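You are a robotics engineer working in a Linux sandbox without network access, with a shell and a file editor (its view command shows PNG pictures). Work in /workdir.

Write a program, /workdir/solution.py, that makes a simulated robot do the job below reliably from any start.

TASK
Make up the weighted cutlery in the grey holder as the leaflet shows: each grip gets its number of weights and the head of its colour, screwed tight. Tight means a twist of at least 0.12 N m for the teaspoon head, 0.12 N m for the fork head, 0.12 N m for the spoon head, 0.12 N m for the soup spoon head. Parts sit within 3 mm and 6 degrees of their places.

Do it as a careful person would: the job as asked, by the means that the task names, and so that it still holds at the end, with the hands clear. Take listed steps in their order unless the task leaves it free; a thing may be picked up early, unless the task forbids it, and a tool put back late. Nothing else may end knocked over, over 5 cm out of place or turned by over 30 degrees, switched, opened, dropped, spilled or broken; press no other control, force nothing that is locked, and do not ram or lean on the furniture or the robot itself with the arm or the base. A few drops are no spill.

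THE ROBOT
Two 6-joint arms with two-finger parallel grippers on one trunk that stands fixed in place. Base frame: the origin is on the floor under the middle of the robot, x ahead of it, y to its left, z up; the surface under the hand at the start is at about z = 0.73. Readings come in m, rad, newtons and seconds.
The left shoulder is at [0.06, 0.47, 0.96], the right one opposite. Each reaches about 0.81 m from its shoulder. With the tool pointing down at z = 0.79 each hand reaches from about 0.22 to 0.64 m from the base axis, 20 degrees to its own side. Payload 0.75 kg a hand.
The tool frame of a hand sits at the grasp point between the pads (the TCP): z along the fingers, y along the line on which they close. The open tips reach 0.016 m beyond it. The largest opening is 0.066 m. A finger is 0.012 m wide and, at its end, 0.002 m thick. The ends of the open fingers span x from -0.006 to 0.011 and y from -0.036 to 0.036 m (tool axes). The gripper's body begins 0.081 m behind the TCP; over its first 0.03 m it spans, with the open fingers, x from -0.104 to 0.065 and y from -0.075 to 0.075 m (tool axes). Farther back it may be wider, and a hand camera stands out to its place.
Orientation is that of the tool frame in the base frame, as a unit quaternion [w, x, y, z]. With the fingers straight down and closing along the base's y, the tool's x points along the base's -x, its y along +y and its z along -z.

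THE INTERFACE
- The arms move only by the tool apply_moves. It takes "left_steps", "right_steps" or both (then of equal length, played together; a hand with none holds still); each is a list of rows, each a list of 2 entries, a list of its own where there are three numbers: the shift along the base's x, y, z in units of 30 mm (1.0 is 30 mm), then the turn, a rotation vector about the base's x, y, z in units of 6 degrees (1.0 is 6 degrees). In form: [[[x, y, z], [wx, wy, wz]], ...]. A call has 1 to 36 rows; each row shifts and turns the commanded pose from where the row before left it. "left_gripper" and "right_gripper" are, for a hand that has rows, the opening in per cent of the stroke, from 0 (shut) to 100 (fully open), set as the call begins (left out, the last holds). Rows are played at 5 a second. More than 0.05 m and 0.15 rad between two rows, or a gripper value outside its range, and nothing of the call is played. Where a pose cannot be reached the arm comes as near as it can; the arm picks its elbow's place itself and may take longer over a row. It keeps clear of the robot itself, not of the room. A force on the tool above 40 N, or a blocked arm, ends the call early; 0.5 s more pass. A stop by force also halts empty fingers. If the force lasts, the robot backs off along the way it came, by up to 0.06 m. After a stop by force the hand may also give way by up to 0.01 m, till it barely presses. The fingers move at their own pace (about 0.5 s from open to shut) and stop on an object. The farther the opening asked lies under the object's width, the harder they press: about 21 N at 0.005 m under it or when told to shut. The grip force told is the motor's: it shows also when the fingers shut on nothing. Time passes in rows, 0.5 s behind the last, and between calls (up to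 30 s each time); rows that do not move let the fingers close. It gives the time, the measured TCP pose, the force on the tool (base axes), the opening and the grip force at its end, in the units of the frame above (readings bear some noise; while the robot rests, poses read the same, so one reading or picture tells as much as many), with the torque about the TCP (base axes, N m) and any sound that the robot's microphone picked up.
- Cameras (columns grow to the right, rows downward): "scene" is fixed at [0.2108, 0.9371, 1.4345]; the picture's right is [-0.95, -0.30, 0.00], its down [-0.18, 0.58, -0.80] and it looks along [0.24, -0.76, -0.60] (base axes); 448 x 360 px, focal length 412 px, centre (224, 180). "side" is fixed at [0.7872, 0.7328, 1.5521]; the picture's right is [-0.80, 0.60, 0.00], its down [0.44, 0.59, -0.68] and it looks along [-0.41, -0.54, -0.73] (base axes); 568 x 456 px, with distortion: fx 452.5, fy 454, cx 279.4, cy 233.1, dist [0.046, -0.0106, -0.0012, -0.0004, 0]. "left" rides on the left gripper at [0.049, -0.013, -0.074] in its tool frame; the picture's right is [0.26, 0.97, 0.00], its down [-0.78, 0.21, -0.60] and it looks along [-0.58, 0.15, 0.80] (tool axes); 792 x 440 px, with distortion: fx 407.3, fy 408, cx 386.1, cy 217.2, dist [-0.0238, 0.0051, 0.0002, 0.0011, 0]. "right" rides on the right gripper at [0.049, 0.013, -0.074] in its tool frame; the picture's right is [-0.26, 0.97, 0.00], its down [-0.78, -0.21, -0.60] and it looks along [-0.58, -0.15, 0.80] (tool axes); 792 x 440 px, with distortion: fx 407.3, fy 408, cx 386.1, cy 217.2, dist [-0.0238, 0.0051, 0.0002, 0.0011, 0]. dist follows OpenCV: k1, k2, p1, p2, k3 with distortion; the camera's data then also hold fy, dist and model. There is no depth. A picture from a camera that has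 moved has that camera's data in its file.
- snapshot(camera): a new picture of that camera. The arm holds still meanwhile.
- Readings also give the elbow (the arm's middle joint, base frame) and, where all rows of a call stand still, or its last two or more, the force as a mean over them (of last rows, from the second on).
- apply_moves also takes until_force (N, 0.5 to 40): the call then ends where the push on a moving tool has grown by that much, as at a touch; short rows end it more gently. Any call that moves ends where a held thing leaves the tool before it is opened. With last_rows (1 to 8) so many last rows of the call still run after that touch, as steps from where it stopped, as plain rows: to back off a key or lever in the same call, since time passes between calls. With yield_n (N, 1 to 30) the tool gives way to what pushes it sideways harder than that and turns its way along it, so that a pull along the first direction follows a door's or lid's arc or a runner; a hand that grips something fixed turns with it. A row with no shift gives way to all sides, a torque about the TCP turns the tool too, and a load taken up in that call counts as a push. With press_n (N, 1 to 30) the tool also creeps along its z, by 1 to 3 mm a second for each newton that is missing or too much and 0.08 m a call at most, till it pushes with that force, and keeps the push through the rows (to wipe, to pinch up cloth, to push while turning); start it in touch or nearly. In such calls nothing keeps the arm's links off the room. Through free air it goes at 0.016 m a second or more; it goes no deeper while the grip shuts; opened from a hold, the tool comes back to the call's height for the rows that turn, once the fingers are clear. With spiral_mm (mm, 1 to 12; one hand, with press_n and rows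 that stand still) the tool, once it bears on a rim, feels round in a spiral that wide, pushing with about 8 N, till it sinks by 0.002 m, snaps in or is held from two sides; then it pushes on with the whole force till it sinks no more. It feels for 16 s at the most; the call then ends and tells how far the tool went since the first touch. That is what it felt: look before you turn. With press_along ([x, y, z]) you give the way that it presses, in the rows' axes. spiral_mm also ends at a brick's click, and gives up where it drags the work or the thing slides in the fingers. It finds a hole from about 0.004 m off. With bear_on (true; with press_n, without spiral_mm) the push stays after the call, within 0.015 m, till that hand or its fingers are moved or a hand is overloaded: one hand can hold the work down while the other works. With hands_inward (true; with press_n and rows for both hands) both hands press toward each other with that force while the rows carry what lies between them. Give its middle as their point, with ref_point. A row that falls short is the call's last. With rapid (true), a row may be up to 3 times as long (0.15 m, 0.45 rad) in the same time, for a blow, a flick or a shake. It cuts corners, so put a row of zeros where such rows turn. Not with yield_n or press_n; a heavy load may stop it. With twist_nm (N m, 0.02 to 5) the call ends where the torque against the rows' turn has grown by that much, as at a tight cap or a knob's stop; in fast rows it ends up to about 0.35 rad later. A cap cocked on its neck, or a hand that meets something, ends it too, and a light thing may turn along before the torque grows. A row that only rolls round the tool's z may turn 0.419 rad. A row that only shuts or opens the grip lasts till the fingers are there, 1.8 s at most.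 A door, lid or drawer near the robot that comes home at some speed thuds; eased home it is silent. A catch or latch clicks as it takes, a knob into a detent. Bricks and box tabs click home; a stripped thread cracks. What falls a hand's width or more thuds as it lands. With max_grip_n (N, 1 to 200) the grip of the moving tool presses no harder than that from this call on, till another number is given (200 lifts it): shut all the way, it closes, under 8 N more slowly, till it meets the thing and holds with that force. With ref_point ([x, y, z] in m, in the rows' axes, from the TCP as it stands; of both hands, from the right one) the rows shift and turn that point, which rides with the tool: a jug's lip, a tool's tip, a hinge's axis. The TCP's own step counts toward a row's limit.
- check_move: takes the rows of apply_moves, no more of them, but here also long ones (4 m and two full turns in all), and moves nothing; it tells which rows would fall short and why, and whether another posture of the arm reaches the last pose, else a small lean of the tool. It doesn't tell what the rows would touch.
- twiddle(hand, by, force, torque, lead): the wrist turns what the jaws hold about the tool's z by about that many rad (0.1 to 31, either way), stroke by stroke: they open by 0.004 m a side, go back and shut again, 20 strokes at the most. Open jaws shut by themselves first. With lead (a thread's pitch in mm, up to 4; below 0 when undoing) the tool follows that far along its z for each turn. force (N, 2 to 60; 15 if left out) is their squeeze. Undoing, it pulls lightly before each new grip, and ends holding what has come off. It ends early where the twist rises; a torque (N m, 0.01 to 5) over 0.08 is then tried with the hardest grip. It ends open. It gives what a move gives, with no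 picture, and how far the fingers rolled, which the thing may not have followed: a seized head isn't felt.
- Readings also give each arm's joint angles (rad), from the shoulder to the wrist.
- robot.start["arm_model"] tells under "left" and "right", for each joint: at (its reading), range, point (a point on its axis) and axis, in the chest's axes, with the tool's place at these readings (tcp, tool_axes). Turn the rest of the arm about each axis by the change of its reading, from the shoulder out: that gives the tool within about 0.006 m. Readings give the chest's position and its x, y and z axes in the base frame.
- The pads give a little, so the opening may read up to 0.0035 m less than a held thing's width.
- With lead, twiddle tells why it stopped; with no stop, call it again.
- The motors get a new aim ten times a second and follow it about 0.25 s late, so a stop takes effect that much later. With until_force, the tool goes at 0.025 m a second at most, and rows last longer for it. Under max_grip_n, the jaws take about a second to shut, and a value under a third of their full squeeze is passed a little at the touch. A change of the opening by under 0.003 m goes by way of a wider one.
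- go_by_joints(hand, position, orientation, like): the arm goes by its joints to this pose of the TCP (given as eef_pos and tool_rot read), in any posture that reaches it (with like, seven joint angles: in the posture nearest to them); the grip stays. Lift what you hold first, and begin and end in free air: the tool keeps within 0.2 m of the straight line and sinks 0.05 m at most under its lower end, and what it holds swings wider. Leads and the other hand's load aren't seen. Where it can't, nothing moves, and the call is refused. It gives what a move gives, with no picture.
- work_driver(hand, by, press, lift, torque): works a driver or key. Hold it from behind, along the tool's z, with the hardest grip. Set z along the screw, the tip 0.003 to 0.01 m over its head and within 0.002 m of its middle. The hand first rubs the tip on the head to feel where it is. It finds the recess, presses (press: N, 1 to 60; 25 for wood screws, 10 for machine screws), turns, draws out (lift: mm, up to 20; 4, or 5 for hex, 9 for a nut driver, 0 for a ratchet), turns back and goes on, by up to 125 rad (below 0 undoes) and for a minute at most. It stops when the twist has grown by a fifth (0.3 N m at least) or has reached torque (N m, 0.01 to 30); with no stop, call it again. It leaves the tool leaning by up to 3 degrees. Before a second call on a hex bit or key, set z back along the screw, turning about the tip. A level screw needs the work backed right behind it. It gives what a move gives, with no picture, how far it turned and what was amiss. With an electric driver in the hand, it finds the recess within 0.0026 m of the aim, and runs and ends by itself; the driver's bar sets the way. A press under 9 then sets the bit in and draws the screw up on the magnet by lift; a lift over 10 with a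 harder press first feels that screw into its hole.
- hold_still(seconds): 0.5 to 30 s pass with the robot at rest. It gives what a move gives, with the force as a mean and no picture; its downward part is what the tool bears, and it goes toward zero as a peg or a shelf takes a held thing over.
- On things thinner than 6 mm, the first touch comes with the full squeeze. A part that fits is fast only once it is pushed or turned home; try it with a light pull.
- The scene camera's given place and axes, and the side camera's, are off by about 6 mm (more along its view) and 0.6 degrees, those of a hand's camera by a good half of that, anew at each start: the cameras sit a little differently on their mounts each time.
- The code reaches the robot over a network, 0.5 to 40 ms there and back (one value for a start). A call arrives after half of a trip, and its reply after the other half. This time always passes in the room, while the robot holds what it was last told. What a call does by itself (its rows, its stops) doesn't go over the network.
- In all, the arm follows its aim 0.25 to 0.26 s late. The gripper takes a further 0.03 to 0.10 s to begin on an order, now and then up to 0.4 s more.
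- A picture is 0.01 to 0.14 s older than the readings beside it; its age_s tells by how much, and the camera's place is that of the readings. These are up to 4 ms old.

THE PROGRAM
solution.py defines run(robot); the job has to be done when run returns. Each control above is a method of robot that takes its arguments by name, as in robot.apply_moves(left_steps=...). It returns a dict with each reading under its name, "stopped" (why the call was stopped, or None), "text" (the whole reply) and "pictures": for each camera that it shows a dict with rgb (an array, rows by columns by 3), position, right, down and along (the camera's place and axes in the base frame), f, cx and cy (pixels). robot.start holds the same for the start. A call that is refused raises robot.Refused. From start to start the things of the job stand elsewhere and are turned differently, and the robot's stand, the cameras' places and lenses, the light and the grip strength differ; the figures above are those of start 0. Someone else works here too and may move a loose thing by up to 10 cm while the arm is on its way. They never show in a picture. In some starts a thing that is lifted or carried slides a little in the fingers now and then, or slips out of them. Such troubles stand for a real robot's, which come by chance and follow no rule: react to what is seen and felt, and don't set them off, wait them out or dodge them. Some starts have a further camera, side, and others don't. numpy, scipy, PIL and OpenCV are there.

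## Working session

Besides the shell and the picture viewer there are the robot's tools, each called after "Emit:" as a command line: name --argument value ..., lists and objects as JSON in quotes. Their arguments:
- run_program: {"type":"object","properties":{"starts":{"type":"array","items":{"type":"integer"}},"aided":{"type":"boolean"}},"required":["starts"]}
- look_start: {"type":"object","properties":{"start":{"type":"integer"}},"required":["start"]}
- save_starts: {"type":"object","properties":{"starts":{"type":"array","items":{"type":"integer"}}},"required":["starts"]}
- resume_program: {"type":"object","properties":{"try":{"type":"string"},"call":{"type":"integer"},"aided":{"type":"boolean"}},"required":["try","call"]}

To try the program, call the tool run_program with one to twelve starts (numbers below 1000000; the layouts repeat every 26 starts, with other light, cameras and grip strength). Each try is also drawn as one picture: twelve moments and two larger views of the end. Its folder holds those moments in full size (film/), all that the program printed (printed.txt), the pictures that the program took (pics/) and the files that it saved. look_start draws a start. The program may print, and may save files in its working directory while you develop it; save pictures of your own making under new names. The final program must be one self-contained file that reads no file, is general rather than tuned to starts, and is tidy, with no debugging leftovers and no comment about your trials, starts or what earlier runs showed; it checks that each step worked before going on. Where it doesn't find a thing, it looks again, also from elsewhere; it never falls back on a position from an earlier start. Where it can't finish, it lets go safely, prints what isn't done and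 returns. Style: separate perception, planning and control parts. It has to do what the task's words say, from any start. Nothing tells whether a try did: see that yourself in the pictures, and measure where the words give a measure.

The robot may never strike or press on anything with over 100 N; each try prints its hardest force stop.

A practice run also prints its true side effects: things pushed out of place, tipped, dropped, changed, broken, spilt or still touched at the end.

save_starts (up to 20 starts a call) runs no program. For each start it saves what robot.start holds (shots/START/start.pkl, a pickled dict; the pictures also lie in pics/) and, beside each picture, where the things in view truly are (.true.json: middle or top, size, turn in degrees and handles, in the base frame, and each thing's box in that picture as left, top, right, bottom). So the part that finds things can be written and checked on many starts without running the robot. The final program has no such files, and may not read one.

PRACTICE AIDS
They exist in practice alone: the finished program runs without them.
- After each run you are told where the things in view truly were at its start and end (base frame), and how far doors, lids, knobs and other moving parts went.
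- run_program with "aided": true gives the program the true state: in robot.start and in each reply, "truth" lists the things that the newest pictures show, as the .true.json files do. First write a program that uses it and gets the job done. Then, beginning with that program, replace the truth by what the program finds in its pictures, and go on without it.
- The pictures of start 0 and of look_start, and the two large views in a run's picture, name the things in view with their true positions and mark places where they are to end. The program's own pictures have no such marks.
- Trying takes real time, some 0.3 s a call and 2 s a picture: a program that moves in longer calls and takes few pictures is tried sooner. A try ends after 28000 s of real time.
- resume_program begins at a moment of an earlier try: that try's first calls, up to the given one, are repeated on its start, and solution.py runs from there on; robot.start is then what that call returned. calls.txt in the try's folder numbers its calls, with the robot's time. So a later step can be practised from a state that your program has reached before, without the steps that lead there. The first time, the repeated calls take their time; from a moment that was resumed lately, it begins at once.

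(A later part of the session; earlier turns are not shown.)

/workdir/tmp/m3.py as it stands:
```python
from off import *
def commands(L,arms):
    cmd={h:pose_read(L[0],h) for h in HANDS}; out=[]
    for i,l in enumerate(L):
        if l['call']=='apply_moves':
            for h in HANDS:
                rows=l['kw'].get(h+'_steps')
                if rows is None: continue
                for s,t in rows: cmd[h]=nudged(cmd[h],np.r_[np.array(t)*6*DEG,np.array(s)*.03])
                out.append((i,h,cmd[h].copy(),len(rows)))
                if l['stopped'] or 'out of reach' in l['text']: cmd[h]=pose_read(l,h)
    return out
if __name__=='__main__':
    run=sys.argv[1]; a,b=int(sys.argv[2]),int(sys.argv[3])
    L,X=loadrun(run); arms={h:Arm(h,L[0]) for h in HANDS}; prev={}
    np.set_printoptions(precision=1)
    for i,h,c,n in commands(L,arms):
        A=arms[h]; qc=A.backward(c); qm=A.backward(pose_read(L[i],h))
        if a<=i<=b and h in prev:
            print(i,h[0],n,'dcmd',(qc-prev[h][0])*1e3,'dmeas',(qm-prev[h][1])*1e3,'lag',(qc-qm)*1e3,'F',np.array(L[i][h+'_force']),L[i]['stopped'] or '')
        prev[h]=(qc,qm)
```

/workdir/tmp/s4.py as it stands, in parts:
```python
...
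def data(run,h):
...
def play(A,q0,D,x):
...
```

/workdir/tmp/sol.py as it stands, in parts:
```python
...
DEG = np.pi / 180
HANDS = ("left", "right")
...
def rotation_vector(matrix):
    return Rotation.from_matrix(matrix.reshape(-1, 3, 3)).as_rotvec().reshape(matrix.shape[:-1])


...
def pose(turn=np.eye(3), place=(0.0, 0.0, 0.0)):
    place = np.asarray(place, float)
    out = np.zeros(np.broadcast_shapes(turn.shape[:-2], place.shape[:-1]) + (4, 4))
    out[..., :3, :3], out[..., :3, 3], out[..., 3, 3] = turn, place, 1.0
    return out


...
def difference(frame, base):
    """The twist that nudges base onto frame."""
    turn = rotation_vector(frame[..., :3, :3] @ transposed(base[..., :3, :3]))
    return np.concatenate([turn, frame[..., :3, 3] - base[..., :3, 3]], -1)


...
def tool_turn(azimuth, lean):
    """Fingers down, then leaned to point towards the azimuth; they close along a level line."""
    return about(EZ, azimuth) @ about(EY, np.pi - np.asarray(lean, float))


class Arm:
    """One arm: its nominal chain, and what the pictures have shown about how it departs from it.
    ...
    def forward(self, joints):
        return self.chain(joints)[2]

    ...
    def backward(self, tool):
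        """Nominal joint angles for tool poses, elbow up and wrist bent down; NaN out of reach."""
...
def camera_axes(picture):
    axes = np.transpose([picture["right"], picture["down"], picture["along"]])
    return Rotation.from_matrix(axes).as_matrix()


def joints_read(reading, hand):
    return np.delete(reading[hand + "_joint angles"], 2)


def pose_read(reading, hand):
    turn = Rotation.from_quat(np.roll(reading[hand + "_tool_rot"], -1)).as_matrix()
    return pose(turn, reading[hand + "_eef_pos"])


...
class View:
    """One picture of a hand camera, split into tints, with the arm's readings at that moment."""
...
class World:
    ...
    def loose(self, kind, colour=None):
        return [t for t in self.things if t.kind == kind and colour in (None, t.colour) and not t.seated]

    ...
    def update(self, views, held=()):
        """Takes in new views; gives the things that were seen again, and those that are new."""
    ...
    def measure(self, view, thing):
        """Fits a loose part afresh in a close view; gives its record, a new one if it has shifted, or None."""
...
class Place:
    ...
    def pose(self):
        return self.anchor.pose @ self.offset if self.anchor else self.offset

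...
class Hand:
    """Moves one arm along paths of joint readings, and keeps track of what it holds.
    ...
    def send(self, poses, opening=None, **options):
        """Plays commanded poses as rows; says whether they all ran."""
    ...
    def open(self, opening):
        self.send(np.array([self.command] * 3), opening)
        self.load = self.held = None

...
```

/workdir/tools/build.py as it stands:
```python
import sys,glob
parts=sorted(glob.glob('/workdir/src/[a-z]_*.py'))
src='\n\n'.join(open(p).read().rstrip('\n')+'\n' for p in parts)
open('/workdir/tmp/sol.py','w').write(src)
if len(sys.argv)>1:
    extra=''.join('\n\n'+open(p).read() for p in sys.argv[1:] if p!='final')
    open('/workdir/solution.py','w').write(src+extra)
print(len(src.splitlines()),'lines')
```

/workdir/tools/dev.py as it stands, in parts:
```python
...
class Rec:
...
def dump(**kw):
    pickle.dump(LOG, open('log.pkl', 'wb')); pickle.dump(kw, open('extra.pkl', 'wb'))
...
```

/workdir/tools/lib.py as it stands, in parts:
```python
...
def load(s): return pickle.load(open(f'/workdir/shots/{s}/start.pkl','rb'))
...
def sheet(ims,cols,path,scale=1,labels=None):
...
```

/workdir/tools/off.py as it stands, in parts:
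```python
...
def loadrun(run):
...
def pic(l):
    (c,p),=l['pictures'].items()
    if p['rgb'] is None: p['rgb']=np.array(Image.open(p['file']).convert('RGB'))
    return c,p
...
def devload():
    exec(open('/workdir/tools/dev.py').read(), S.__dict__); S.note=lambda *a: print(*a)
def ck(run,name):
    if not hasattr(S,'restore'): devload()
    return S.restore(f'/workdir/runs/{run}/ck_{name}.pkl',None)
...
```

```bash
cd /workdir && ./py tmp/m3.py 012_start22 104 114; echo; ./py tmp/m3.py 012_start22 170 178; echo;  ./py tmp/m3.py 012_start22 261 270; echo;  ./py tmp/m3.py 012_start22 286 293; echo; ./py tmp/m3.py 012_start22 317 318
```

```text
104 l 14 dcmd [  600.3   967.2 -1114.3   -68.3   192.1   402.5] dmeas [  600.2   961.1 -1104.9   -68.6   183.8   406.7] lag [  1.3   8.3 -21.2  -0.4   9.9  -0.2] F [-6.2  5.3 -2.2] 
105 l 7 dcmd [   4.1   60.3  184.5   -5.2 -269.    33.2] dmeas [   4.1   57.3  171.2   -6.7 -261.4   31.9] lag [ 1.3 11.4 -8.   1.2  2.3  1.1] F [ 0.1 -0.3  1.8] 
107 l 4 dcmd [  1.2  23.5  18.9  -5.1 -30.6   5.6] dmeas [  1.1  23.   24.6  -9.9 -40.3  13. ] lag [  1.4  11.9 -13.8   6.   12.   -6.3] F [ 1.4 -0.9  1.9] 
108 l 4 dcmd [-0.   0.2 -7.7  9.6 16.1 -5.8] dmeas [ 2.3  2.3 -0.2  4.8 15.4 -4.7] lag [ -0.9   9.7 -21.2  10.8  12.7  -7.4] F [-4.6  3.8  0.2] 
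109 l 4 dcmd [ -1.8   0.3  -7.1   0.2 -12.8  -2.2] dmeas [ -0.8   4.8 -10.7   7.8  -2.1  -2.7] lag [ -1.9   5.3 -17.6   3.2   2.   -6.8] F [-3.9  2.3  1.1] 
110 l 4 dcmd [ -1.1   0.1  -5.2 -11.8  16.1  -0.4] dmeas [-1.6  0.5 -1.1 -7.9  6.2 -8.3] lag [ -1.4   5.  -21.7  -0.7  11.8   1.1] F [-4.3  3.  -1.4] 
111 l 4 dcmd [ 0.1  0.2 -5.  -0.2  1.7  6.9] dmeas [ 0.6 -1.6 -4.4 -6.3  3.1  9. ] lag [ -1.9   6.8 -22.3   5.4  10.4  -1. ] F [-5.2  4.3 -0.9] 
112 l 4 dcmd [  0.   -0.1   5.   11.2 -13.2   0.4] dmeas [ -0.5   1.   -1.2   6.1 -14.6   3.6] lag [ -1.4   5.7 -16.2  10.5  11.8  -4.3] F [ 1.4 -0.6  0.8] 
113 l 10 dcmd [ -0.   49.   51.6 -13.6 -92.6  10.3] dmeas [ -1.   46.   37.1  -2.8 -78.    8. ] lag [-0.4  8.7 -1.7 -0.4 -2.7 -2. ] F [ 1.7 -0.6  1. ] 
114 l 5 dcmd [-0.   6.5  3.4 -1.  -9.8  1.6] dmeas [ 0.6  7.5  2.1 -4.6 -9.7  4.3] lag [-1.   7.6 -0.4  3.3 -2.9 -4.6] F [0.2 0.  6.1] 

170 l 10 dcmd [  23.9  424.2 -230.1  -20.5 -208.8  -40.7] dmeas [  24.8  408.9 -194.5  -18.8 -225.3  -56.3] lag [  7.7   5.  -25.1 -15.4   1.1  11.3] F [-9.4  8.7 -1.4] 
172 l 4 dcmd [ -0.8  50.8 -79.6  11.6  21.4  10.4] dmeas [ -1.1  59.2 -95.   11.6  29.   11.3] lag [  8.   -3.5  -9.7 -15.4  -6.6  10.5] F [-8.4  9.6 -1.5] 
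173 l 4 dcmd [ -0.    0.2  -1.9 -11.    3.9   0.8] dmeas [  0.8   9.1 -23.3  -5.5  19.2   5.8] lag [  7.2 -12.4  11.7 -21.  -21.9   5.5] F [ 0.1 -0.4  1.1] 
174 l 4 dcmd [  0.1 -53.3  23.7  -1.  -26.7  -4.2] dmeas [ -0.4 -27.   30.2  -3.  -36.6  -9.7] lag [  7.7 -38.7   5.2 -18.9 -11.9  11. ] F [  9.7 -10.   -1.5] 
175 l 4 dcmd [ 0.  -0.8 22.6  9.1 -0.6 -0. ] dmeas [ 0.1 -4.2 19.8  5.8  4.8 -0.5] lag [  7.6 -35.3   7.9 -15.6 -17.3  11.5] F [-2.3  1.9 -3.1] 
176 l 4 dcmd [-0.1 52.2 -5.4 -7.6 11.   1.8] dmeas [ 0.2 19.4 -0.4 -2.7  3.4  0.3] lag [  7.3  -2.5   2.9 -20.5  -9.7  13. ] F [-4.7  5.6  1.4] 
177 l 4 dcmd [  0.    1.3 -20.6  -0.2   9.2   4. ] dmeas [  1.6   8.4 -18.1  -5.9  10.1  10.7] lag [  5.7  -9.6   0.4 -14.7 -10.5   6.3] F [ 3.6 -3.5  0.7] 
178 l 9 dcmd [  -2.1   -2.   111.9   21.5 -128.   -37.9] dmeas [  -2.3   -8.7  119.6   23.2 -131.8  -40.1] lag [  5.9  -3.   -7.3 -16.4  -6.7   8.5] F [0.9 0.5 0.5] 

261 l 3 dcmd [  2.6   0.6  32.6 -14.9 -50.4  18.3] dmeas [  0.   11.2  -2.9  -5.7 -29.8  11. ] lag [ 2.9  0.2  8.1 -0.5 -9.2  5.6] F [ 1.7 -1.3  1.5] 
263 l 4 dcmd [  1.9   0.4  52.6  -6.2 -42.9  16.8] dmeas [  0.9   0.3  78.8 -11.1 -63.8  23.2] lag [  3.9   0.3 -18.    4.4  11.7  -0.8] F [ 1.8 -2.8  0.2] 
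264 l 4 dcmd [  0.    1.3 -26.5   9.7  26.5  -5.4] dmeas [  1.6  -0.9 -21.1   9.7  26.2  -6.7] lag [  2.3   2.6 -23.5   4.4  12.1   0.5] F [-5.1  6.8 -0.5] 
265 l 4 dcmd [ -0.1   2.1  -5.7  -9.5 -13.9  -0.5] dmeas [ -0.1   0.5  -9.5  -5.4 -10.9  -2.1] lag [  2.3   4.1 -19.7   0.3   9.1   2.1] F [-1.2  0.5  0.6] 
266 l 4 dcmd [ 0.  -0.5  8.9 -0.2 12.5  2.8] dmeas [ 0.4 -0.4  2.  -4.6 18.7  5.5] lag [  2.    4.  -12.8   4.7   2.9  -0.6] F [-3.   4.4  0.5] 
267 l 4 dcmd [ -0.9   0.1   3.8  10.2 -23.2  -2.3] dmeas [  0.6   1.3   2.4   7.1 -28.1  -1.1] lag [  0.5   2.7 -11.4   7.7   7.8  -1.9] F [ 2.  -3.2  1.4] 
268 l 4 dcmd [-1.2 -0.1  0.  -7.4 21.7 -1.9] dmeas [-0.4  0.3  8.4 -2.4 21.5 -3.6] lag [ -0.3   2.3 -19.8   2.7   8.   -0.2] F [-3.3  3.1  0. ] 
269 l 5 dcmd [ -1.2  12.2   9.3  -3.5 -45.8  11.9] dmeas [  0.7   7.8   1.7 -11.  -35.3  15.2] lag [ -2.2   6.6 -12.1  10.2  -2.4  -3.5] F [-2.   2.8  2. ] 
270 l 5 dcmd [ 0.   4.   6.3  4.4 -9.7  3.6] dmeas [ -0.3   2.2  11.2   4.2 -25.3   6. ] lag [ -1.8   8.4 -17.1  10.4  13.2  -5.8] F [-2.2  2.6  1.5] 

287 l 4 dcmd [  0.2 -51.2  29.9 -13.4 -65.5   6.7] dmeas [ -0.3 -11.5  14.4 -13.1 -63.2   5.8] lag [ -1.4 -39.5   9.5   5.1  -3.3   1.4] F [ 6.8 -8.5 -1.2] 
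288 l 4 dcmd [ 0.  -0.4 16.7 10.3 15.4  1.2] dmeas [ 0.3 -9.8 26.3  6.7 11.7 -0.3] lag [ -1.7 -30.1   0.    8.7   0.5   2.9] F [-1.9  3.  -2.8] 
289 l 4 dcmd [ -0.   -0.1  11.3  -7.3 -27.9   2.1] dmeas [ -0.   -1.8  18.1  -5.8 -34.5   2.4] lag [ -1.7 -28.4  -6.7   7.2   7.1   2.6] F [ 9.4 -9.4 -1.1] 
290 l 4 dcmd [ 0.   0.1 -4.8  9.2 17.5  0.3] dmeas [-0.1 -1.2  1.3  9.2 14.   3.5] lag [ -1.6 -27.1 -12.9   7.3  10.5  -0.5] F [ 1.7 -1.5 -3.4] 
291 l 4 dcmd [  0.   51.8 -17.   -9.8  10.6  -4. ] dmeas [ -0.2  29.3 -27.2  -3.   19.1  -2.8] lag [-1.4 -4.6 -2.7  0.5  2.  -1.7] F [-6.6  8.   0.4] 
292 l 4 dcmd [ -0.  -51.4  -3.1  -1.3  -9.8  -1.8] dmeas [  0.1 -18.8  -6.   -6.7  -9.5  -4. ] lag [ -1.5 -37.3   0.1   6.    1.7   0.6] F [ 1.6 -3.  -2.2] 
293 l 8 dcmd [  0.5  49.8  40.2   9.8 -30.8   8. ] dmeas [  0.5   1.4  54.6   1.2 -46.7  11.6] lag [ -1.5  11.1 -14.3  14.5  17.6  -3.1] F [ 5.2 -7.1  8. ] 

317 l 19 dcmd [ -965.2 -1186.7  1138.9    99.5   241.2  -645.4] dmeas [ -970.  -1211.6  1113.5   105.8   250.   -644.2] lag [ 9.2 -5.5 18.3 -9.9 -8.7 10. ] F [4.  0.1 1.5] 
318 r 19 dcmd [ 1266.2  1179.3 -1029.2   125.1  -271.   -496.2] dmeas [ 1262.   1174.  -1011.6   124.5  -256.1  -493.5] lag [ 10.1  -6.4  12.8 -18.9 -37.1   5.2] F [-3.8 -8.5 -0.7] 
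```

```bash
cd /workdir && cat > tmp/s5.py <<'E'
from off import *
from m3 import commands
run=sys.argv[1]; a,b=int(sys.argv[2]),int(sys.argv[3])
L,X=loadrun(run); arms={h:Arm(h,L[0]) for h in HANDS}
np.set_printoptions(precision=1)
allD=[]
for i,h,c,n in commands(L,arms):
    A=arms[h]; qc=A.backward(c); qm=A.backward(pose_read(L[i],h)); qj=joints_read(L[i],h)
    d=difference(pose_read(L[i],h),A.forward(qj))*1e3; allD.append(d)
    if a<=i<=b: print(i,h[0],n,'lag coarse',(qc-qj)*1e3,'fine-coarse',(qm-qj)*1e3,'pose diff',d, L[i][h+'_tool_rot'])
print(np.std(allD,0),np.mean(allD,0))
S_=[]
for i,l in enumerate(L):
    if l['call']=='snapshot':
        (h,p),=l['pictures'].items(); A=arms[h]
        read=pose(camera_axes(p) @ A.mount[:3, :3].T, l[h + "_eef_pos"])
        S_.append(np.r_[difference(read,A.forward(joints_read(l,h))),difference(pose_read(l,h),read)[:3]]*1e3)
print('cam vs joints | quat vs cam',np.std(S_,0))
print(L[b][ 'left_tool_rot'],L[b]['left_eef_pos'],L[b]['left_joint angles'])
E
./py tmp/s5.py 012_start22 104 114
```

```text
104 l 14 lag coarse [  2.3   8.3 -21.4  -0.9  10.3   1.1] fine-coarse [ 1.1 -0.  -0.1 -0.6  0.4  1.3] pose diff [ 0.4 -0.2  0.1 -0.3 -0.3  0.1] [0.083, 0.036, 0.996, 0.014]
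105 l 7 lag coarse [ 1.5 11.6 -7.9 -1.1  3.3  3.2] fine-coarse [ 0.1  0.3  0.1 -2.3  1.   2.1] pose diff [ 2.2 -0.3  1.3  0.   0.4 -0.1] [0.095, 0.038, 0.995, 0.001]
107 l 4 lag coarse [  2.7  12.1 -11.    4.8  10.7  -3.1] fine-coarse [ 1.2  0.3  2.7 -1.2 -1.3  3.2] pose diff [ 1.3  0.7  1.2 -0.7  0.  -0.9] [0.094, 0.037, 0.995, 0.005]
108 l 4 lag coarse [ -1.3   8.3 -20.7   8.4  10.8  -5.9] fine-coarse [-0.4 -1.4  0.5 -2.4 -1.9  1.4] pose diff [-0.3 -3.5  0.6  0.6  0.2  0.7] [0.086, 0.039, 0.996, 0.009]
109 l 4 lag coarse [ -3.1   5.7 -17.8   3.5  -0.   -4.1] fine-coarse [-1.2  0.3 -0.2  0.4 -2.   2.7] pose diff [-2.  -1.2  3.8  0.6  0.2 -0.1] [0.087, 0.038, 0.995, 0.004]
110 l 4 lag coarse [ -2.2   3.8 -21.   -1.2  11.1   3.4] fine-coarse [-0.8 -1.2  0.7 -0.6 -0.8  2.4] pose diff [-0.8 -1.3  2.8  0.3  0.4  0.4] [0.087, 0.043, 0.995, 0.009]
111 l 4 lag coarse [ -2.1   4.  -19.    3.6   5.8   2.3] fine-coarse [-0.2 -2.8  3.3 -1.9 -4.7  3.3] pose diff [-2.1 -4.2  2.1  0.3  0.2  0.6] [0.09, 0.04, 0.995, 0.01]
112 l 4 lag coarse [ -2.1   3.9 -14.1   9.8   7.6  -4.3] fine-coarse [-0.7 -1.8  2.1 -0.7 -4.2 -0.1] pose diff [-2.1 -3.3 -0.2  0.5  0.1  0.4] [0.094, 0.037, 0.995, 0.003]
113 l 10 lag coarse [-0.1  7.9 -0.5  0.1 -4.  -0. ] fine-coarse [ 0.3 -0.8  1.2  0.5 -1.3  1.9] pose diff [-1.3 -0.3  1.7 -0.2 -0.2  0.1] [0.091, 0.038, 0.995, 0.003]
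114 l 5 lag coarse [-0.1  7.4  0.9  0.2 -5.8 -1.4] fine-coarse [ 0.9 -0.2  1.3 -3.1 -2.9  3.2] pose diff [ 0.2 -3.   0.4  0.2 -0.2 -0.1] [0.092, 0.038, 0.995, 0.004]
[1.1 1.3 1.3 0.3 0.3 0.4] [-0.3 -0.7  0.7 -0.1 -0.  -0. ]
cam vs joints | quat vs cam [1.  1.  1.  0.2 0.3 0.4 0.9 0.8 0.8]
[0.092, 0.038, 0.995, 0.004] [0.4739, 0.1709, 0.8321] [0.67, 0.602, 0.0, 1.473, -0.141, 0.929, 0.67]
```

```bash
cd /workdir && cat > tmp/s6.py <<'E'
from off import *
from m3 import commands
run=sys.argv[1]; a,b=int(sys.argv[2]),int(sys.argv[3])
L,X=loadrun(run); arms={h:Arm(h,L[0]) for h in HANDS}
np.set_printoptions(precision=1)
prev=None
for i,h,c,n in commands(L,arms):
    m=pose_read(L[i],h)
    if a<=i<=b: print(i,h[0],n,'dcmd',difference(c,prev[0])*1e3,'dmeas',difference(m,prev[1])*1e3,'lag',difference(c,m)*1e3, '%.2f'%(L[i]['time']-L[i-1]['time']))
    prev=c,m
E
./py tmp/s6.py 012_start22 104 114;echo; ./py tmp/s6.py 012_start22 261 270; echo;  ./py tmp/s6.py 012_start22 286 293; echo;  ./py tmp/s6.py 012_start22 54 62
```

```text
104 l 14 dcmd [  14.4    4.2 -200.5  185.3 -291.5   -8.3] dmeas [  14.3   -1.  -197.6  186.2 -289.5   -7.4] lag [-1.4 -2.7 -0.3  2.2 -2.4  2.4] 3.40
105 l 7 dcmd [-22.4 -15.3  -5.7  -1.7  -3.4 -82.2] dmeas [-26.4 -23.1  -6.5   0.1  -4.4 -76.4] lag [ 2.5  5.1  0.5  0.4 -1.4 -3.4] 1.90
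107 l 4 dcmd [  8.9   7.4  -1.4  -1.5   1.  -16.8] dmeas [  7.8   1.7   2.8  -0.9   1.4 -17.9] lag [ 3.6 10.8 -3.6 -0.3 -1.8 -2.3] 1.70
108 l 4 dcmd [ 0.1 11.6  0.1 -1.5 -0.6  1.6] dmeas [ 8.9 15.8 -3.1 -3.6  0.6 -1.6] lag [-5.3  6.6 -0.4  1.8 -2.9  0.9] 1.30
109 l 4 dcmd [-12.4 -14.7  -1.8   4.1  -2.4   2.3] dmeas [-10.2  -1.8   1.    2.   -2.8   0.7] lag [-7.4 -6.3 -3.3  3.9 -2.5  2.5] 1.40
110 l 4 dcmd [15.9  1.2 -2.1  0.6  3.1  1.3] dmeas [10.8 -0.3 -9.1  0.7  2.3  0.1] lag [-2.3 -4.7  3.7  3.8 -1.7  3.7] 1.30
111 l 4 dcmd [-2.9 -2.7  6.8  1.  -0.7  1.4] dmeas [ 1.2 -6.1  6.1  1.3  0.   2.2] lag [-6.5 -1.3  4.4  3.5 -2.5  2.9] 1.40
112 l 4 dcmd [-13.8   0.4   3.1  -0.5  -2.2  -1.3] dmeas [-14.8  -7.5   4.6   1.8  -2.7   0.1] lag [-5.5  6.5  2.8  1.1 -2.   1.5] 1.30
113 l 10 dcmd [  9.    2.6  -6.8  -2.5   3.1 -37.7] dmeas [  0.4   6.   -2.   -1.5   0.9 -32.4] lag [ 3.1  3.2 -2.1  0.2  0.1 -3.8] 2.50
114 l 5 dcmd [-0.   0.1 -0.1 -0.1  0.  -4. ] dmeas [ 1.9 -2.1  0.2  0.4  0.  -4.1] lag [ 1.2  5.3 -2.3 -0.3  0.2 -3.8] 1.60

261 l 3 dcmd [-10.4 -19.   -2.1   1.5  -1.8  -8.7] dmeas [-17.  -15.9   0.9   3.9  -4.3  -4.2] lag [-2.3 -0.2 -0.4 -1.4 -1.1 -2.5] 1.10
263 l 4 dcmd [  5.7   4.8   0.1  -3.7   2.9 -16. ] dmeas [ 10.4   5.9  -0.1  -4.5   5.4 -23.7] lag [-7.  -1.3 -0.1 -0.6 -3.6  5.2] 1.70
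264 l 4 dcmd [-2.8  6.2  4.6 -0.  -1.7  6.6] dmeas [-0.1  7.9  2.  -1.3 -1.5  6.1] lag [-9.7 -3.   2.5  0.7 -3.8  5.7] 1.40
265 l 4 dcmd [ -7.9 -17.2  -6.3   3.6  -2.3   1.8] dmeas [-11.7 -15.6  -6.2   3.4  -3.1   3.6] lag [-6.  -4.5  2.4  0.9 -3.   3.9] 1.30
266 l 4 dcmd [15.6 11.8  6.2 -2.6  3.8 -3.2] dmeas [16.9  7.5  9.2 -1.7  3.8 -0.9] lag [-7.3 -0.3 -0.7 -0.  -3.   1.6] 1.40
267 l 4 dcmd [-20.5  -2.4  -5.9   0.7  -3.8  -1. ] dmeas [-23.2  -7.4  -8.3   1.1  -5.1  -0.9] lag [-4.7  4.8  1.7 -0.5 -1.7  1.5] 1.30
268 l 4 dcmd [22.1  6.   4.1 -0.6  4.8 -0.4] dmeas [26.5 15.2  2.8 -3.   5.7 -3.7] lag [-9.  -4.4  3.1  1.9 -2.6  4.8] 1.30
269 l 5 dcmd [-21.3 -14.   -1.8   3.5  -4.2  -8.4] dmeas [-19.2 -21.4   0.5   4.1  -4.3  -3.3] lag [-11.2   3.    0.6   1.3  -2.5  -0.3] 1.60
270 l 5 dcmd [-3.6  4.6  1.6 -0.9 -0.5 -4.3] dmeas [-14.2  -1.8  -0.7   0.1  -2.1  -4.3] lag [-0.6  9.4  2.8  0.3 -0.9 -0.3] 1.50

287 l 4 dcmd [-57.5 -66.4  -3.    8.3  -6.2  22.8] dmeas [-37.8 -48.7  -3.5   8.6  -6.2   4. ] lag [-28.7 -17.9   2.6   0.7  -1.   20.5] 1.90
288 l 4 dcmd [16.8 28.6  3.8 -5.8  3.7 -6.1] dmeas [16.9 23.4  1.6 -5.9  4.6 -3.2] lag [-28.6 -12.9   5.3   0.8  -2.   17.6] 1.30
289 l 4 dcmd [ -8.1 -16.   -2.1   3.   -1.5  -2.7] dmeas [-10.4 -15.7  -3.    2.6  -1.6  -3.8] lag [-26.4 -13.1   5.9   1.2  -1.9  18.8] 1.40
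290 l 4 dcmd [ 3.5 15.1  3.2 -2.9  0.7  0.8] dmeas [ 4.1 16.   6.4 -3.2  1.2 -0.3] lag [-26.9 -14.1   3.1   1.5  -2.3  19.8] 1.30
291 l 4 dcmd [ 41.3  22.3  -3.4  -0.1   3.  -25.3] dmeas [18.5 11.4 -0.3  0.5  0.7 -9. ] lag [-4.1 -3.2  0.   1.   0.   3.6] 1.40
292 l 4 dcmd [-47.2 -43.2  -3.1   4.4  -4.7  32. ] dmeas [-20.6 -27.4  -6.1   4.1  -2.9  13.5] lag [-30.8 -18.9   2.7   1.3  -1.8  22.1] 1.30
293 l 8 dcmd [ 36.6  47.    4.1  -6.3   3.6 -42.3] dmeas [  3.9   8.    4.4  -2.9   2.  -17.4] lag [ 2.  19.9  2.8 -2.2 -0.2 -2.8] 2.20

55 l 4 dcmd [-6.6 -0.4  5.4  3.  -5.1 -7.7] dmeas [  2.3  13.    7.8  -1.5  -0.3 -11.6] lag [ -1.2 -18.    1.5   3.5  -6.8   1.9] 1.70
56 l 4 dcmd [ -4.9 -14.4  -5.9   3.2  -2.7   2.4] dmeas [ -2.  -19.   -9.6   3.9  -2.8   1.8] lag [ -4.2 -13.3   5.2   2.8  -6.6   2.6] 1.30
57 l 4 dcmd [ 3.8 16.6  9.  -1.7  0.4  0.4] dmeas [ 0.9 14.3  7.5 -1.5 -0.8  0.7] lag [ -1.2 -11.    6.6   2.6  -5.5   2.2] 1.40
58 l 4 dcmd [ -7.  -13.5  -3.    2.8  -1.1   0.6] dmeas [-2.6 -9.2 -2.7  2.5 -1.8  1.7] lag [ -5.7 -15.3   6.3   2.9  -4.8   1.1] 1.30
59 l 4 dcmd [ 2.6  9.4  4.4 -2.3  2.1 -2.1] dmeas [-6.2  6.5  5.9 -0.4 -0.7 -0.1] lag [  3.2 -12.4   4.9   1.   -2.   -0.9] 1.30
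60 l 4 dcmd [16.8  1.9 -8.9 -1.2  3.6 -1.8] dmeas [11.5 -2.5 -0.7  0.1  3.4 -2. ] lag [ 8.5 -8.1 -3.5 -0.3 -1.8 -0.6] 1.40
61 l 4 dcmd [-17.2  -4.    2.5  -0.   -2.7  -4.5] dmeas [-12.2  -7.5   0.9   1.   -2.2  -1.6] lag [ 3.6 -4.6 -1.8 -1.3 -2.3 -3.5] 1.30
62 l 3 dcmd [0. 0. 0. 0. 0. 0.] dmeas [-1.7  1.  -1.6 -0.2  0.3 -0.3] lag [ 5.2 -5.6 -0.2 -1.1 -2.6 -3.2] 1.40
```

```bash
cd /workdir && cat > tmp/e5.py <<'E'
def run(robot):
    robot = Rec(robot)
    arm = Arm('left', robot.start); hand = Hand(robot, arm)
    hand.command = pose(tool_turn(0.0, 0.0), hand.command[:3, 3] + [0.0015, 0, 0.0073])
    q = arm.backward(pose(tool_turn(-0.6, 15 * DEG), [0.47, 0.1, 0.93]))
    q0 = arm.backward(hand.command)
    hand.send(arm.forward(np.linspace(q0, q, 20)))
    out = []
    def go(dq, rows=1, rest=3):
        nonlocal q
        path = q + np.outer(np.r_[np.linspace(0, 1, rows + 1)[1:], np.ones(rest)], dq); q = q + dq
        hand.send(arm.forward(path)); out.append((q.copy(), joints_read(hand.reading, 'left'), hand.joints))
    go(np.zeros(6))
    for s, n in ((1, 10), (-1, 22), (1, 22)):
        for _ in range(n): go(np.full(6, 0.003 * s))
    for j in (3, 4, 5):
        for s in (1, 1, -1, -1, -1, 1, 1, -1): go(np.eye(6)[j] * 0.012 * s)
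    rng = np.random.default_rng(0)
    for _ in range(30): go(rng.normal(size=6) * 0.02, 3)
    dump(out=out)
E
python3 tools/build.py tools/dev.py tmp/e5.py
```

```text
2119 lines
```

Emit:
run_program --starts '[22]' --aided true

```text
start 22: the program ran to its end; ended at 162 s after 110 calls; force stops 0; side effects: none; picture: runs/013_start22/film.png
truly, at the start (base frame, m): cutlery grip middle [0.288, 0.464, 0.784], turned 11.0 degrees; grip weight middle [0.387, 0.222, 0.74], turned 126.0 degrees; cutlery grip middle [0.347, 0.439, 0.784], turned 170.0 degrees; grip weight middle [0.558, 0.258, 0.74], turned 94.0 degrees; grip weight middle [0.386, 0.013, 0.74], turned -153.0 degrees; cutlery grip middle [0.589, 0.576, 0.784], turned 129.0 degrees; grip weight middle [0.58, 0.139, 0.74], turned 34.0 degrees; grip weight middle [0.394, -0.216, 0.74], turned -42.0 degrees; grip weight middle [0.511, 0.179, 0.74], turned 72.0 degrees; cutlery grip middle [0.501, 0.329, 0.784], turned -103.0 degrees; grip weight middle [0.354, 0.104, 0.74], turned -35.0 degrees; grip weight middle [0.444, 0.498, 0.74], turned -36.0 degrees; grip weight middle [0.533, 0.017, 0.74], turned -93.0 degrees; grip weight middle [0.7, 0.315, 0.74], turned -168.0 degrees; teaspoon head middle [0.662, -0.296, 0.781], turned 0.0 degrees; fork head middle [0.563, -0.115, 0.799], turned -102.0 degrees
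truly, at the end (base frame, m): cutlery grip middle [0.288, 0.464, 0.784], turned 11.0 degrees; grip weight middle [0.387, 0.222, 0.74], turned 126.0 degrees; cutlery grip middle [0.347, 0.439, 0.784], turned 170.0 degrees; grip weight middle [0.558, 0.258, 0.74], turned 94.0 degrees; grip weight middle [0.386, 0.013, 0.74], turned -153.0 degrees; cutlery grip middle [0.589, 0.576, 0.784], turned 129.0 degrees; grip weight middle [0.58, 0.139, 0.74], turned 34.0 degrees; grip weight middle [0.394, -0.216, 0.74], turned -42.0 degrees; grip weight middle [0.511, 0.179, 0.74], turned 72.0 degrees; cutlery grip middle [0.501, 0.329, 0.784], turned -103.0 degrees; grip weight middle [0.354, 0.104, 0.74], turned -35.0 degrees; grip weight middle [0.444, 0.498, 0.74], turned -36.0 degrees; grip weight middle [0.533, 0.017, 0.74], turned -93.0 degrees; grip weight middle [0.7, 0.315, 0.74], turned -168.0 degrees; teaspoon head middle [0.662, -0.296, 0.781], turned 0.0 degrees; fork head middle [0.563, -0.115, 0.799], turned -102.0 degrees
```

```bash
cd /workdir && cat > tmp/s7.py <<'E'
from off import *
X=pickle.load(open('runs/013_start22/extra.pkl','rb'))['out']
np.set_printoptions(precision=0)
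for i,(q,c,f) in enumerate(X):
    if i<56 and i%2: continue
    d=(q-X[i-1][0])*1e3 if i else 0
    print(i,' '.join('%4.0f'%v for v in np.atleast_1d(d)) if i>54 else '%3.0f'%np.max(d),'| lag',' '.join('%4.0f'%v for v in (q-c)*1e3))
E
./py tmp/s7.py
```

```text
0   0 | lag   -1  -10  -15    1   -3   -1
2   3 | lag    0   -9  -11    3    3   -0
4   3 | lag    3   -3  -10   -1    9    2
6   3 | lag    0   -4  -11    5   12   -2
8   3 | lag    4   -3  -12   -2   11    4
10   3 | lag    3    0  -13   -1   13    1
12  -3 | lag   -3  -10  -19   -2    9   -0
14  -3 | lag   -4  -16  -24   -2   10   -2
16  -3 | lag   -4  -22  -23    2    4   -3
18  -3 | lag   -3  -26  -22    1    2    1
20  -3 | lag   -4  -30  -24   -3   10    1
22  -3 | lag    0  -35  -20   -9    4    2
24  -3 | lag   -4  -37  -19   -4    3   -1
26  -3 | lag   -5  -38  -14   -2    6   -3
28  -3 | lag   -2  -35  -20   -4    5   -1
30  -3 | lag   -1  -34  -23   -1    4    2
32  -3 | lag   -4  -33  -22    0    5   -0
34   3 | lag    2  -27  -16    0   15    6
36   3 | lag    3  -20  -10   -1    1    8
38   3 | lag    2  -14   -5    2    7    4
40   3 | lag   -1   -9  -13    1   10    1
42   3 | lag    0   -3  -18    7   14   -0
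44   3 | lag   -1   -1  -17    2   13   -1
46   3 | lag    2   -2  -16    1   10   -0
48   3 | lag    1   -4  -14    4    9   -0
50   3 | lag    0   -7  -11    3    5    1
52   3 | lag    1   -3   -9    0   11    2
54   3 | lag    1   -4   -8    4   10    1
56    0    0    0   12    0    0 | lag    0   -9   -8    2    3    3
57    0    0    0  -12    0    0 | lag    0   -9  -10    2    5   -1
58    0    0    0  -12    0    0 | lag    0   -9  -10   -6    5    6
59    0    0    0  -12    0    0 | lag    0   -9  -10   -6    3    5
60    0    0    0   12    0    0 | lag    0   -9  -10    1    3    5
61    0    0    0   12    0    0 | lag    0  -11  -10    4    3    5
62    0    0    0  -12    0    0 | lag    0  -11  -10  -10    7    5
63    0    0    0    0   12    0 | lag    0  -11  -10   -1    8    3
64    0    0    0    0   12    0 | lag    0  -11  -10   -1    1    3
65    0    0    0    0  -12    0 | lag    0  -11  -10   -1   -2    3
66    0    0    0    0  -12    0 | lag    0  -11  -10    1    3    1
67    0    0    0    0  -12    0 | lag    0  -11  -10    1    3    1
68    0    0    0    0   12    0 | lag    0  -11  -10   -1    7    1
69    0    0    0    0   12    0 | lag    0  -11  -15   -3   17    3
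70    0    0    0    0  -12    0 | lag    0  -11  -13   -3    1    3
71    0    0    0    0    0   12 | lag    0  -11  -13   -3    3   10
72    0    0    0    0    0   12 | lag    0  -11  -13   -3    8    2
73    0    0    0    0    0  -12 | lag    0  -11  -13   -3    8    1
74    0    0    0    0    0  -12 | lag    0  -13  -13   -3    8   -1
75    0    0    0    0    0  -12 | lag    0  -13  -13   -3    7    6
76    0    0    0    0    0   12 | lag    0  -13  -13    1    5    1
77    0    0    0    0    0   12 | lag    0  -13  -13    1   12    6
78    0    0    0    0    0  -12 | lag    0  -13  -13    1   12    1
79    3   -3   13    2  -11    7 | lag    3  -15   -6   -2    4    8
80   26   19  -14  -25  -12    1 | lag    1   -6  -18   -1    1    4
81  -47   -4  -25  -15  -11   -6 | lag   -1   -9  -18   -4    4    4
82    8   21   -3   27  -13    7 | lag    3   -2  -19   -0    7    4
83   18    2  -15  -18   -9    4 | lag    2   -9  -14   -2    5    2
84  -20   -4   -3   11    4    7 | lag   -4  -13  -16   -1    7    5
85  -13   -3   16   30  -25   30 | lag   -4  -16   -2    6   -2    0
86   27   16    5   -6   29   39 | lag    2   -7   -5   -2    6    6
87   36   26    7  -24   -0   13 | lag    1   -2   -9   -2    6    4
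88  -26    8    9   14  -24  -13 | lag   -3   -4   -6    5    1   -2
89   -9  -23   35  -10    7   -5 | lag   -0  -27  -13   -4   11    6
90   32   26   13  -44    1   14 | lag    3   -5   -7   -4    9    3
91   20  -12   36  -26  -13   19 | lag    3  -19   -7   -5    6    4
92    1   40    4  -13   -8  -22 | lag    1   -5   -7   -3    5   -2
93  -26   13   12   26  -15   34 | lag   -4   -5  -11    4    9    2
94   -6   31   -9  -15    5   21 | lag   -3   -3  -18   -3    8    2
95    3  -12  -27  -28   10   20 | lag    0  -15  -26   -4   11    4
96   -3  -21   17  -26  -14   12 | lag   -3  -36   -8   -5    4    0
97  -45    8  -12    2   -2    4 | lag   -1  -27  -20   -1    5    3
98   14  -15   28   15   17   23 | lag   -1  -37   -6    4   10    2
99   16   17    2  -29   -3  -15 | lag    3  -20   -9   -3    9    0
100  -28    5  -11  -21  -21    5 | lag    0  -15  -20   -4    9    2
101    7   26   -0   21   28   23 | lag    1   -4  -21    1   18    4
102  -47   25    7    8    7    8 | lag  -18    1  -12   -1   10    5
103    6   -7  -38   -2  -16   22 | lag   -5  -14  -29   -3  -12   29
104   -6    2  -17  -10   -0  -30 | lag  -11  -16  -37  -10  -17   40
105    6   -2  -24  -48   10   -6 | lag  -19  -25  -49  -16  -21   52
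106  -11   -5   36   -1    2  -30 | lag  -30  -26  -17  -14  -10   39
107   33   18   21    1   18    7 | lag   -1   -8   -3   -4    6   -3
108   12   -3  -29   21  -39   -5 | lag    1  -13  -21   -4   -5   11
```

```bash
cd /workdir && cat > tmp/s8.py <<'E'
from off import *
from s4 import data, play
from scipy.optimize import least_squares
np.set_printoptions(precision=1)
for s in range(0,26,3):
    st=load(s); print(s,[ (np.array(st[h+'_eef_pos'])*1e3, difference(pose(tool_turn(0.,0.)),pose_read(st,h))[:3]*1e3) for h in HANDS])
sets=[]
for run,h in (('012_start22','left'),('012_start3','left'),('012_start12','left'),('012_start0','left'),('012_start0','right')):
    A,q0,D=data(run,h); D=D[:130]; ok=np.array([e['rest']>=2 and abs(e['F'][2])<4.5 for e in D])
    r0=rotation_vector(A.forward(q0)[:3,:3].T@tool_turn(0.,0.))*1e3
    sets.append((A,q0,D,ok,r0))
def res(x,flat=True):
    out=[play(A,q0,D,np.r_[r0,x[12+3*k:15+3*k],x[:12]])[ok]*1e3 for k,(A,q0,D,ok,r0) in enumerate(sets)]
    return np.concatenate(out).ravel() if flat else out
x0=np.r_[2.5,2.6,4.8,2.6,3,2.6, 1.7,1,0, 2.9,2.3,0, [1,0,7]*5]
r=least_squares(res,x0,loss='soft_l1',f_scale=2,max_nfev=12)
print('b0',r.x[:6],'b1',r.x[6:9],'sag',r.x[9:12],'start',r.x[12:].reshape(-1,3))
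for o in res(r.x,False): print('mean',o.mean(0),'sd',o.std(0))
E
time ./py tmp/s8.py
```

```text
0 [(array([431.4, 255.8, 994.9]), array([ -8., -14.,   4.])), (array([ 330.9, -118.9, 1000.4]), array([ 10., -14.,  -4.]))]
3 [(array([ 268.1,  108. , 1075.1]), array([-14.,  -6.,   4.])), (array([ 328. , -129.3, 1040.9]), array([12., -8., -4.]))]
6 [(array([ 324.7,  139. , 1024.7]), array([-12., -10.,   4.])), (array([ 269.1, -634.4, 1043. ]), array([-12., -18.,  -0.]))]
9 [(array([419.8, 221.5, 978.4]), array([ -8., -14.,   4.])), (array([338. , -96. , 983.4]), array([ 10., -12.,  -6.]))]
12 [(array([ 368.9,  195.3, 1008.6]), array([-10., -10.,   4.])), (array([ 336.1, -104.7,  996.2]), array([12., -8., -6.]))]
15 [(array([333.2, 115.8, 994. ]), array([-16., -10.,   4.])), (array([ 320.3, -148.7, 1017.3]), array([12., -8., -4.]))]
18 [(array([331.5, 119.9, 992.7]), array([-10., -10.,   4.])), (array([ 369.1, -193.9,  979.6]), array([ 12., -10.,  -4.]))]
21 [(array([ 344.5,   73.7, 1008.9]), array([-12.,  -8.,   4.])), (array([ 345.8, -234.5, 1079.1]), array([ 10., -10.,  -4.]))]
24 [(array([ 271.7,   98.1, 1067.1]), array([-12.,  -6.,   4.])), (array([ 377.3, -177.6,  989.3]), array([ 12., -10.,  -4.]))]
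b0 [3.3 2.1 3.1 3.3 2.4 3.3] b1 [1.8 1.5 6.3] sag [  2.9   2.7 -11.3] start [[ 1.7  0.8  6.6]
 [-0.  -0.1  6.9]
 [ 1.4 -0.1  7. ]
 [ 2.3  1.   8.2]
 [ 2.2 -0.   8.4]]
mean [ 0.4  0.1 -0.2  1.1 -0.4 -1.1] sd [2.4 3.6 6.8 4.3 6.  5.4]
mean [-0.  -0.4 -0.8  1.   1.7 -2.8] sd [2.  3.8 7.1 4.2 5.9 4.7]
mean [ 1.2  0.2 -1.6 -0.1  0.1 -0.8] sd [3.3 4.7 9.3 3.1 6.9 6. ]
mean [ 2.   0.3  0.1  2.3 -0.9 -0.9] sd [2.6 4.5 8.2 3.7 7.1 3.8]
mean [ 1.5  0.  -0.9 -2.   0.9 -2. ] sd [2.5 4.2 7.8 5.9 4.3 6.6]
real	0m20.532s
user	0m18.676s
sys	0m0.328s
```

```bash
cd /workdir && cat > tmp/v1.py <<'E'
from off import *
run=sys.argv[1]; calls=[int(a) for a in sys.argv[2:]]
L,X=loadrun(run)
calls=[max(k for k in range(1,c+1) if L[k]['call']=='snapshot') for c in calls]
sheet([pic(L[c])[1]['rgb'] for c in calls],2 if len(calls)<7 else 3,'/workdir/tmp/v.png',1 if len(calls)<7 else 0.75,calls); print(calls)
E
./py tmp/v1.py 012_start12 174 176 178 188
```

```text
[174, 176, 178, 188]
```

View /workdir/tmp/v.png

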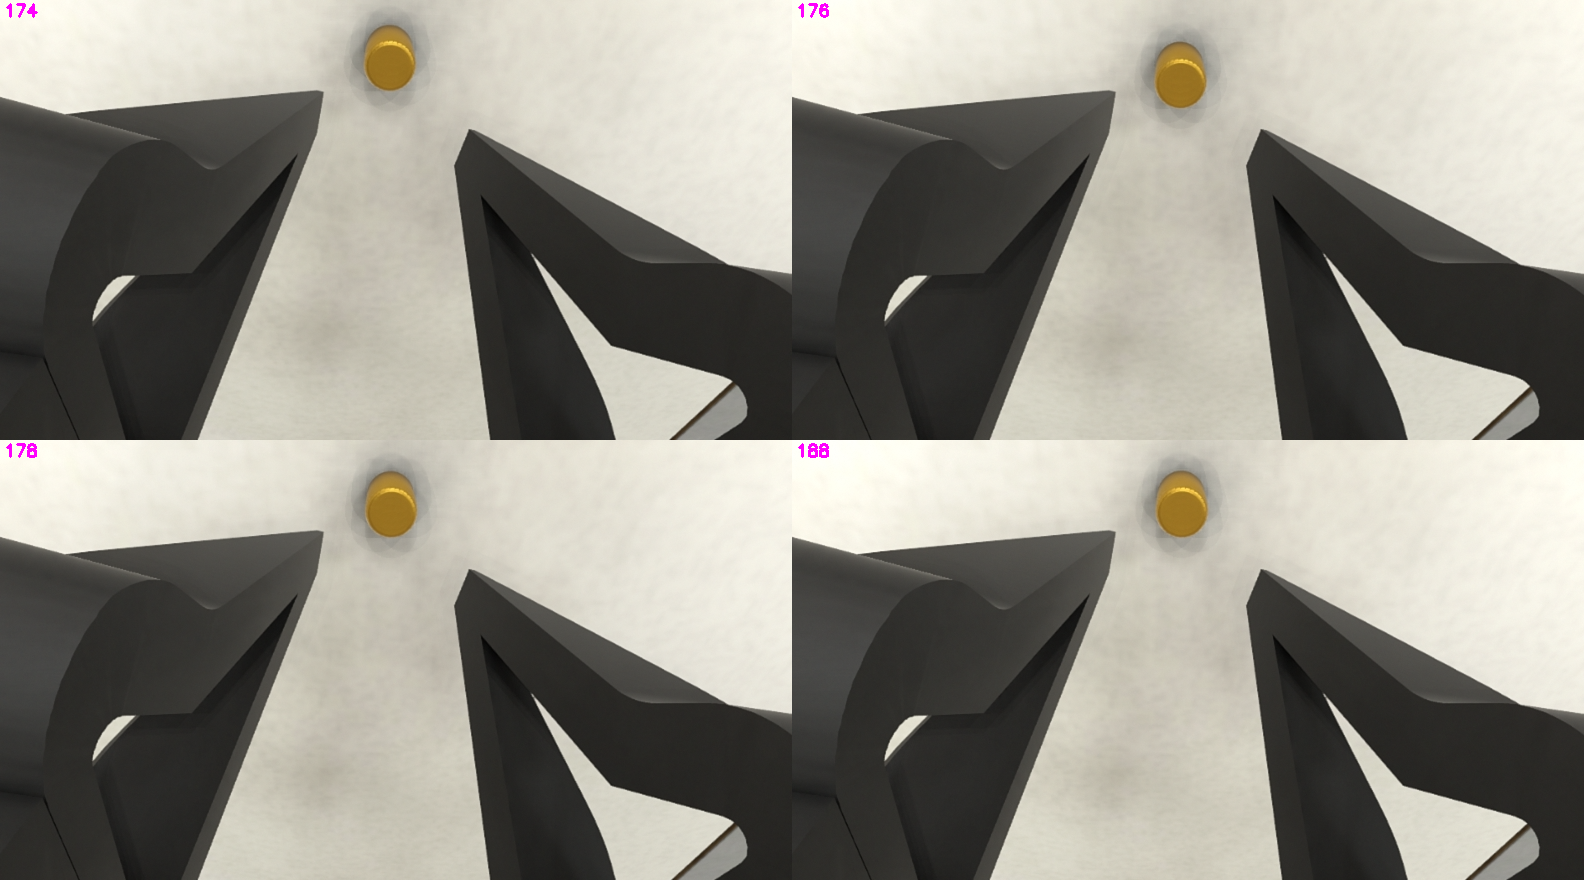

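```bash
cd /workdir && cat > tmp/s9.py <<'E'
from off import *
devload()
job,_=ck('012_start12','grip_red'); w=job.world
L,X=loadrun('012_start12')
for call in (174,176,178):
    c,p=pic(L[call]); v=View(w.arms[c],L[call],p)
    t=min(w.loose('weight'),key=lambda t:np.linalg.norm(t.pose[:2,3]-[.45,.43]))
    print('before',t.pose[:3,3]*1e3, 'guess',t.guess[:3,3]*1e3,t.spread*S.U)
    f=w.measure(v,t)
    print('same',f is t,f.pose[:3,3]*1e3, f.pose[:3,2])
    seen,new=w.update([v]); print('new',[(str(n),n.pose[:3,3]*1e3) for n in new],'after',f.pose[:3,3]*1e3,'jit',v.jitter*S.U)
print([(t['name'],t['centre']) for t in L[0]['truth'] if abs(t['centre'][1]-.43)<.02])
E
./py tmp/s9.py
```

```text
before [446.56 428.04 729.99] guess [446.25 428.44 730.  ] [  0.1    0.1    0.1  100.   100.     0.15]
same False [448.42 427.75 723.27] [-0.02  0.    1.  ]
new [] after [446.37 427.52 729.97] jit [ 0.    0.01 -0.    0.    0.    0.14]
before [446.37 427.52 729.97] guess [448.42 427.75 730.  ] [  0.1    0.1    0.1  100.   100.     0.15]
same False [448.58 427.82 723.69] [-0.02  0.    1.  ]
new [] after [446.55 427.56 729.97] jit [ 0.    0.01 -0.    0.    0.    0.14]
before [446.55 427.56 729.97] guess [448.58 427.82 730.  ] [  0.1    0.1    0.1  100.   100.     0.15]
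same False [448.5  427.54 723.56] [-0.02  0.    1.  ]
new [] after [446.52 427.24 729.98] jit [ 0.    0.01 -0.    0.    0.    0.13]
[('grip weight', [0.444, 0.428, 0.74])]
```

```bash
cd /workdir && cat tools/dims.py; ./py - <<'E'
from off import *
L,X=loadrun('012_start12'); print([(t['name'],t['size']) for t in L[0]['truth']][:3])
E
./py tmp/v1.py 012_start22 190 194 208 212 232 236
```

```text
from off import *
from scipy.optimize import least_squares
def collect(view,cam,shape,P,reach):
    placed=inverse(cam)@P; out=[]
    places,pixels,normals,piece=outline(view,shape,placed)
    if not len(places): return None
    others=fing(view)
    solids=np.concatenate([planes_in(placed,shape.solids),others[0]]); tints,own=np.r_[shape.tints,others[1]],shape.tints[piece]
    foreign=np.arange(len(solids))!=piece[:,None]
    beyond=ray_depths(view.rays(pixels+3*normals),solids); within=ray_depths(view.rays(pixels-2*normals),solids)
    hidden=np.minimum(beyond,within)<places[:,2:]*0.975
    merged=np.isfinite(beyond)&((tints==own[:,None])|(own[:,None]==DARK))
    clear=~np.any((hidden|merged)&foreign,1)
    if not clear.any(): return None
    pixels,normals,piece,own=pixels[clear],normals[clear],piece[clear],own[clear]
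    off,found=view.edges(pixels,normals,own,reach)
    if not found.any(): return None
    t=(pixels+off[:,None]*normals)[found]; n=normals[found]
    # supporting plane through the eye
    r0=view.rays(t); r1=view.rays(t+np.c_[-n[:,1],n[:,0]]); pl=unit(np.cross(r0,r1)); pl*=np.sign(np.sum(pl[:,:2]*n,1))[:,None]
    return cam,pl,piece[found]
def resid(C,shape,P):
    out=[]
    for cam,pl,piece in C:
        r=np.zeros(len(pl)); placed=inverse(cam)@P
        for k in np.unique(piece):
            pts=unit(carried(placed,shape.pieces[k][0])); m=piece==k
            r[m]=(pl[m]@pts.T).max(1)*407
        out.append(r)
    return np.concatenate(out)
def fitdims(builds,th,names,reaches=(6,4,3,2)):
    # builds(th)-> list of (shape,pose,views[(view,cam)])
    th0=th.copy()
    for reach in reaches:
        Cs=[[c for c in (collect(v,cam,sh,P,reach) for v,cam in vs) if c] for sh,P,vs in builds(th)]
        fn=lambda t: np.r_[np.concatenate([resid(C,sh,P) for C,(sh,P,_) in zip(Cs,builds(t))])-t[-1],(t-th0)*.05]
        r=least_squares(fn,th,loss='cauchy',f_scale=reach/6,diff_step=None,max_nfev=12,x_scale=1); th=r.x
        print(reach,'n',len(r.fun),'med',np.median(abs(r.fun)).round(3))
    print(' '.join(f'{n}={x:.2f}' for n,x in zip(names,th)))
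    return th
[('cutlery grip', [0.028, 0.028, 0.108]), ('grip weight', [0.016, 0.016, 0.02]), ('cutlery grip', [0.028, 0.028, 0.108])]
[190, 194, 208, 212, 232, 236]
```

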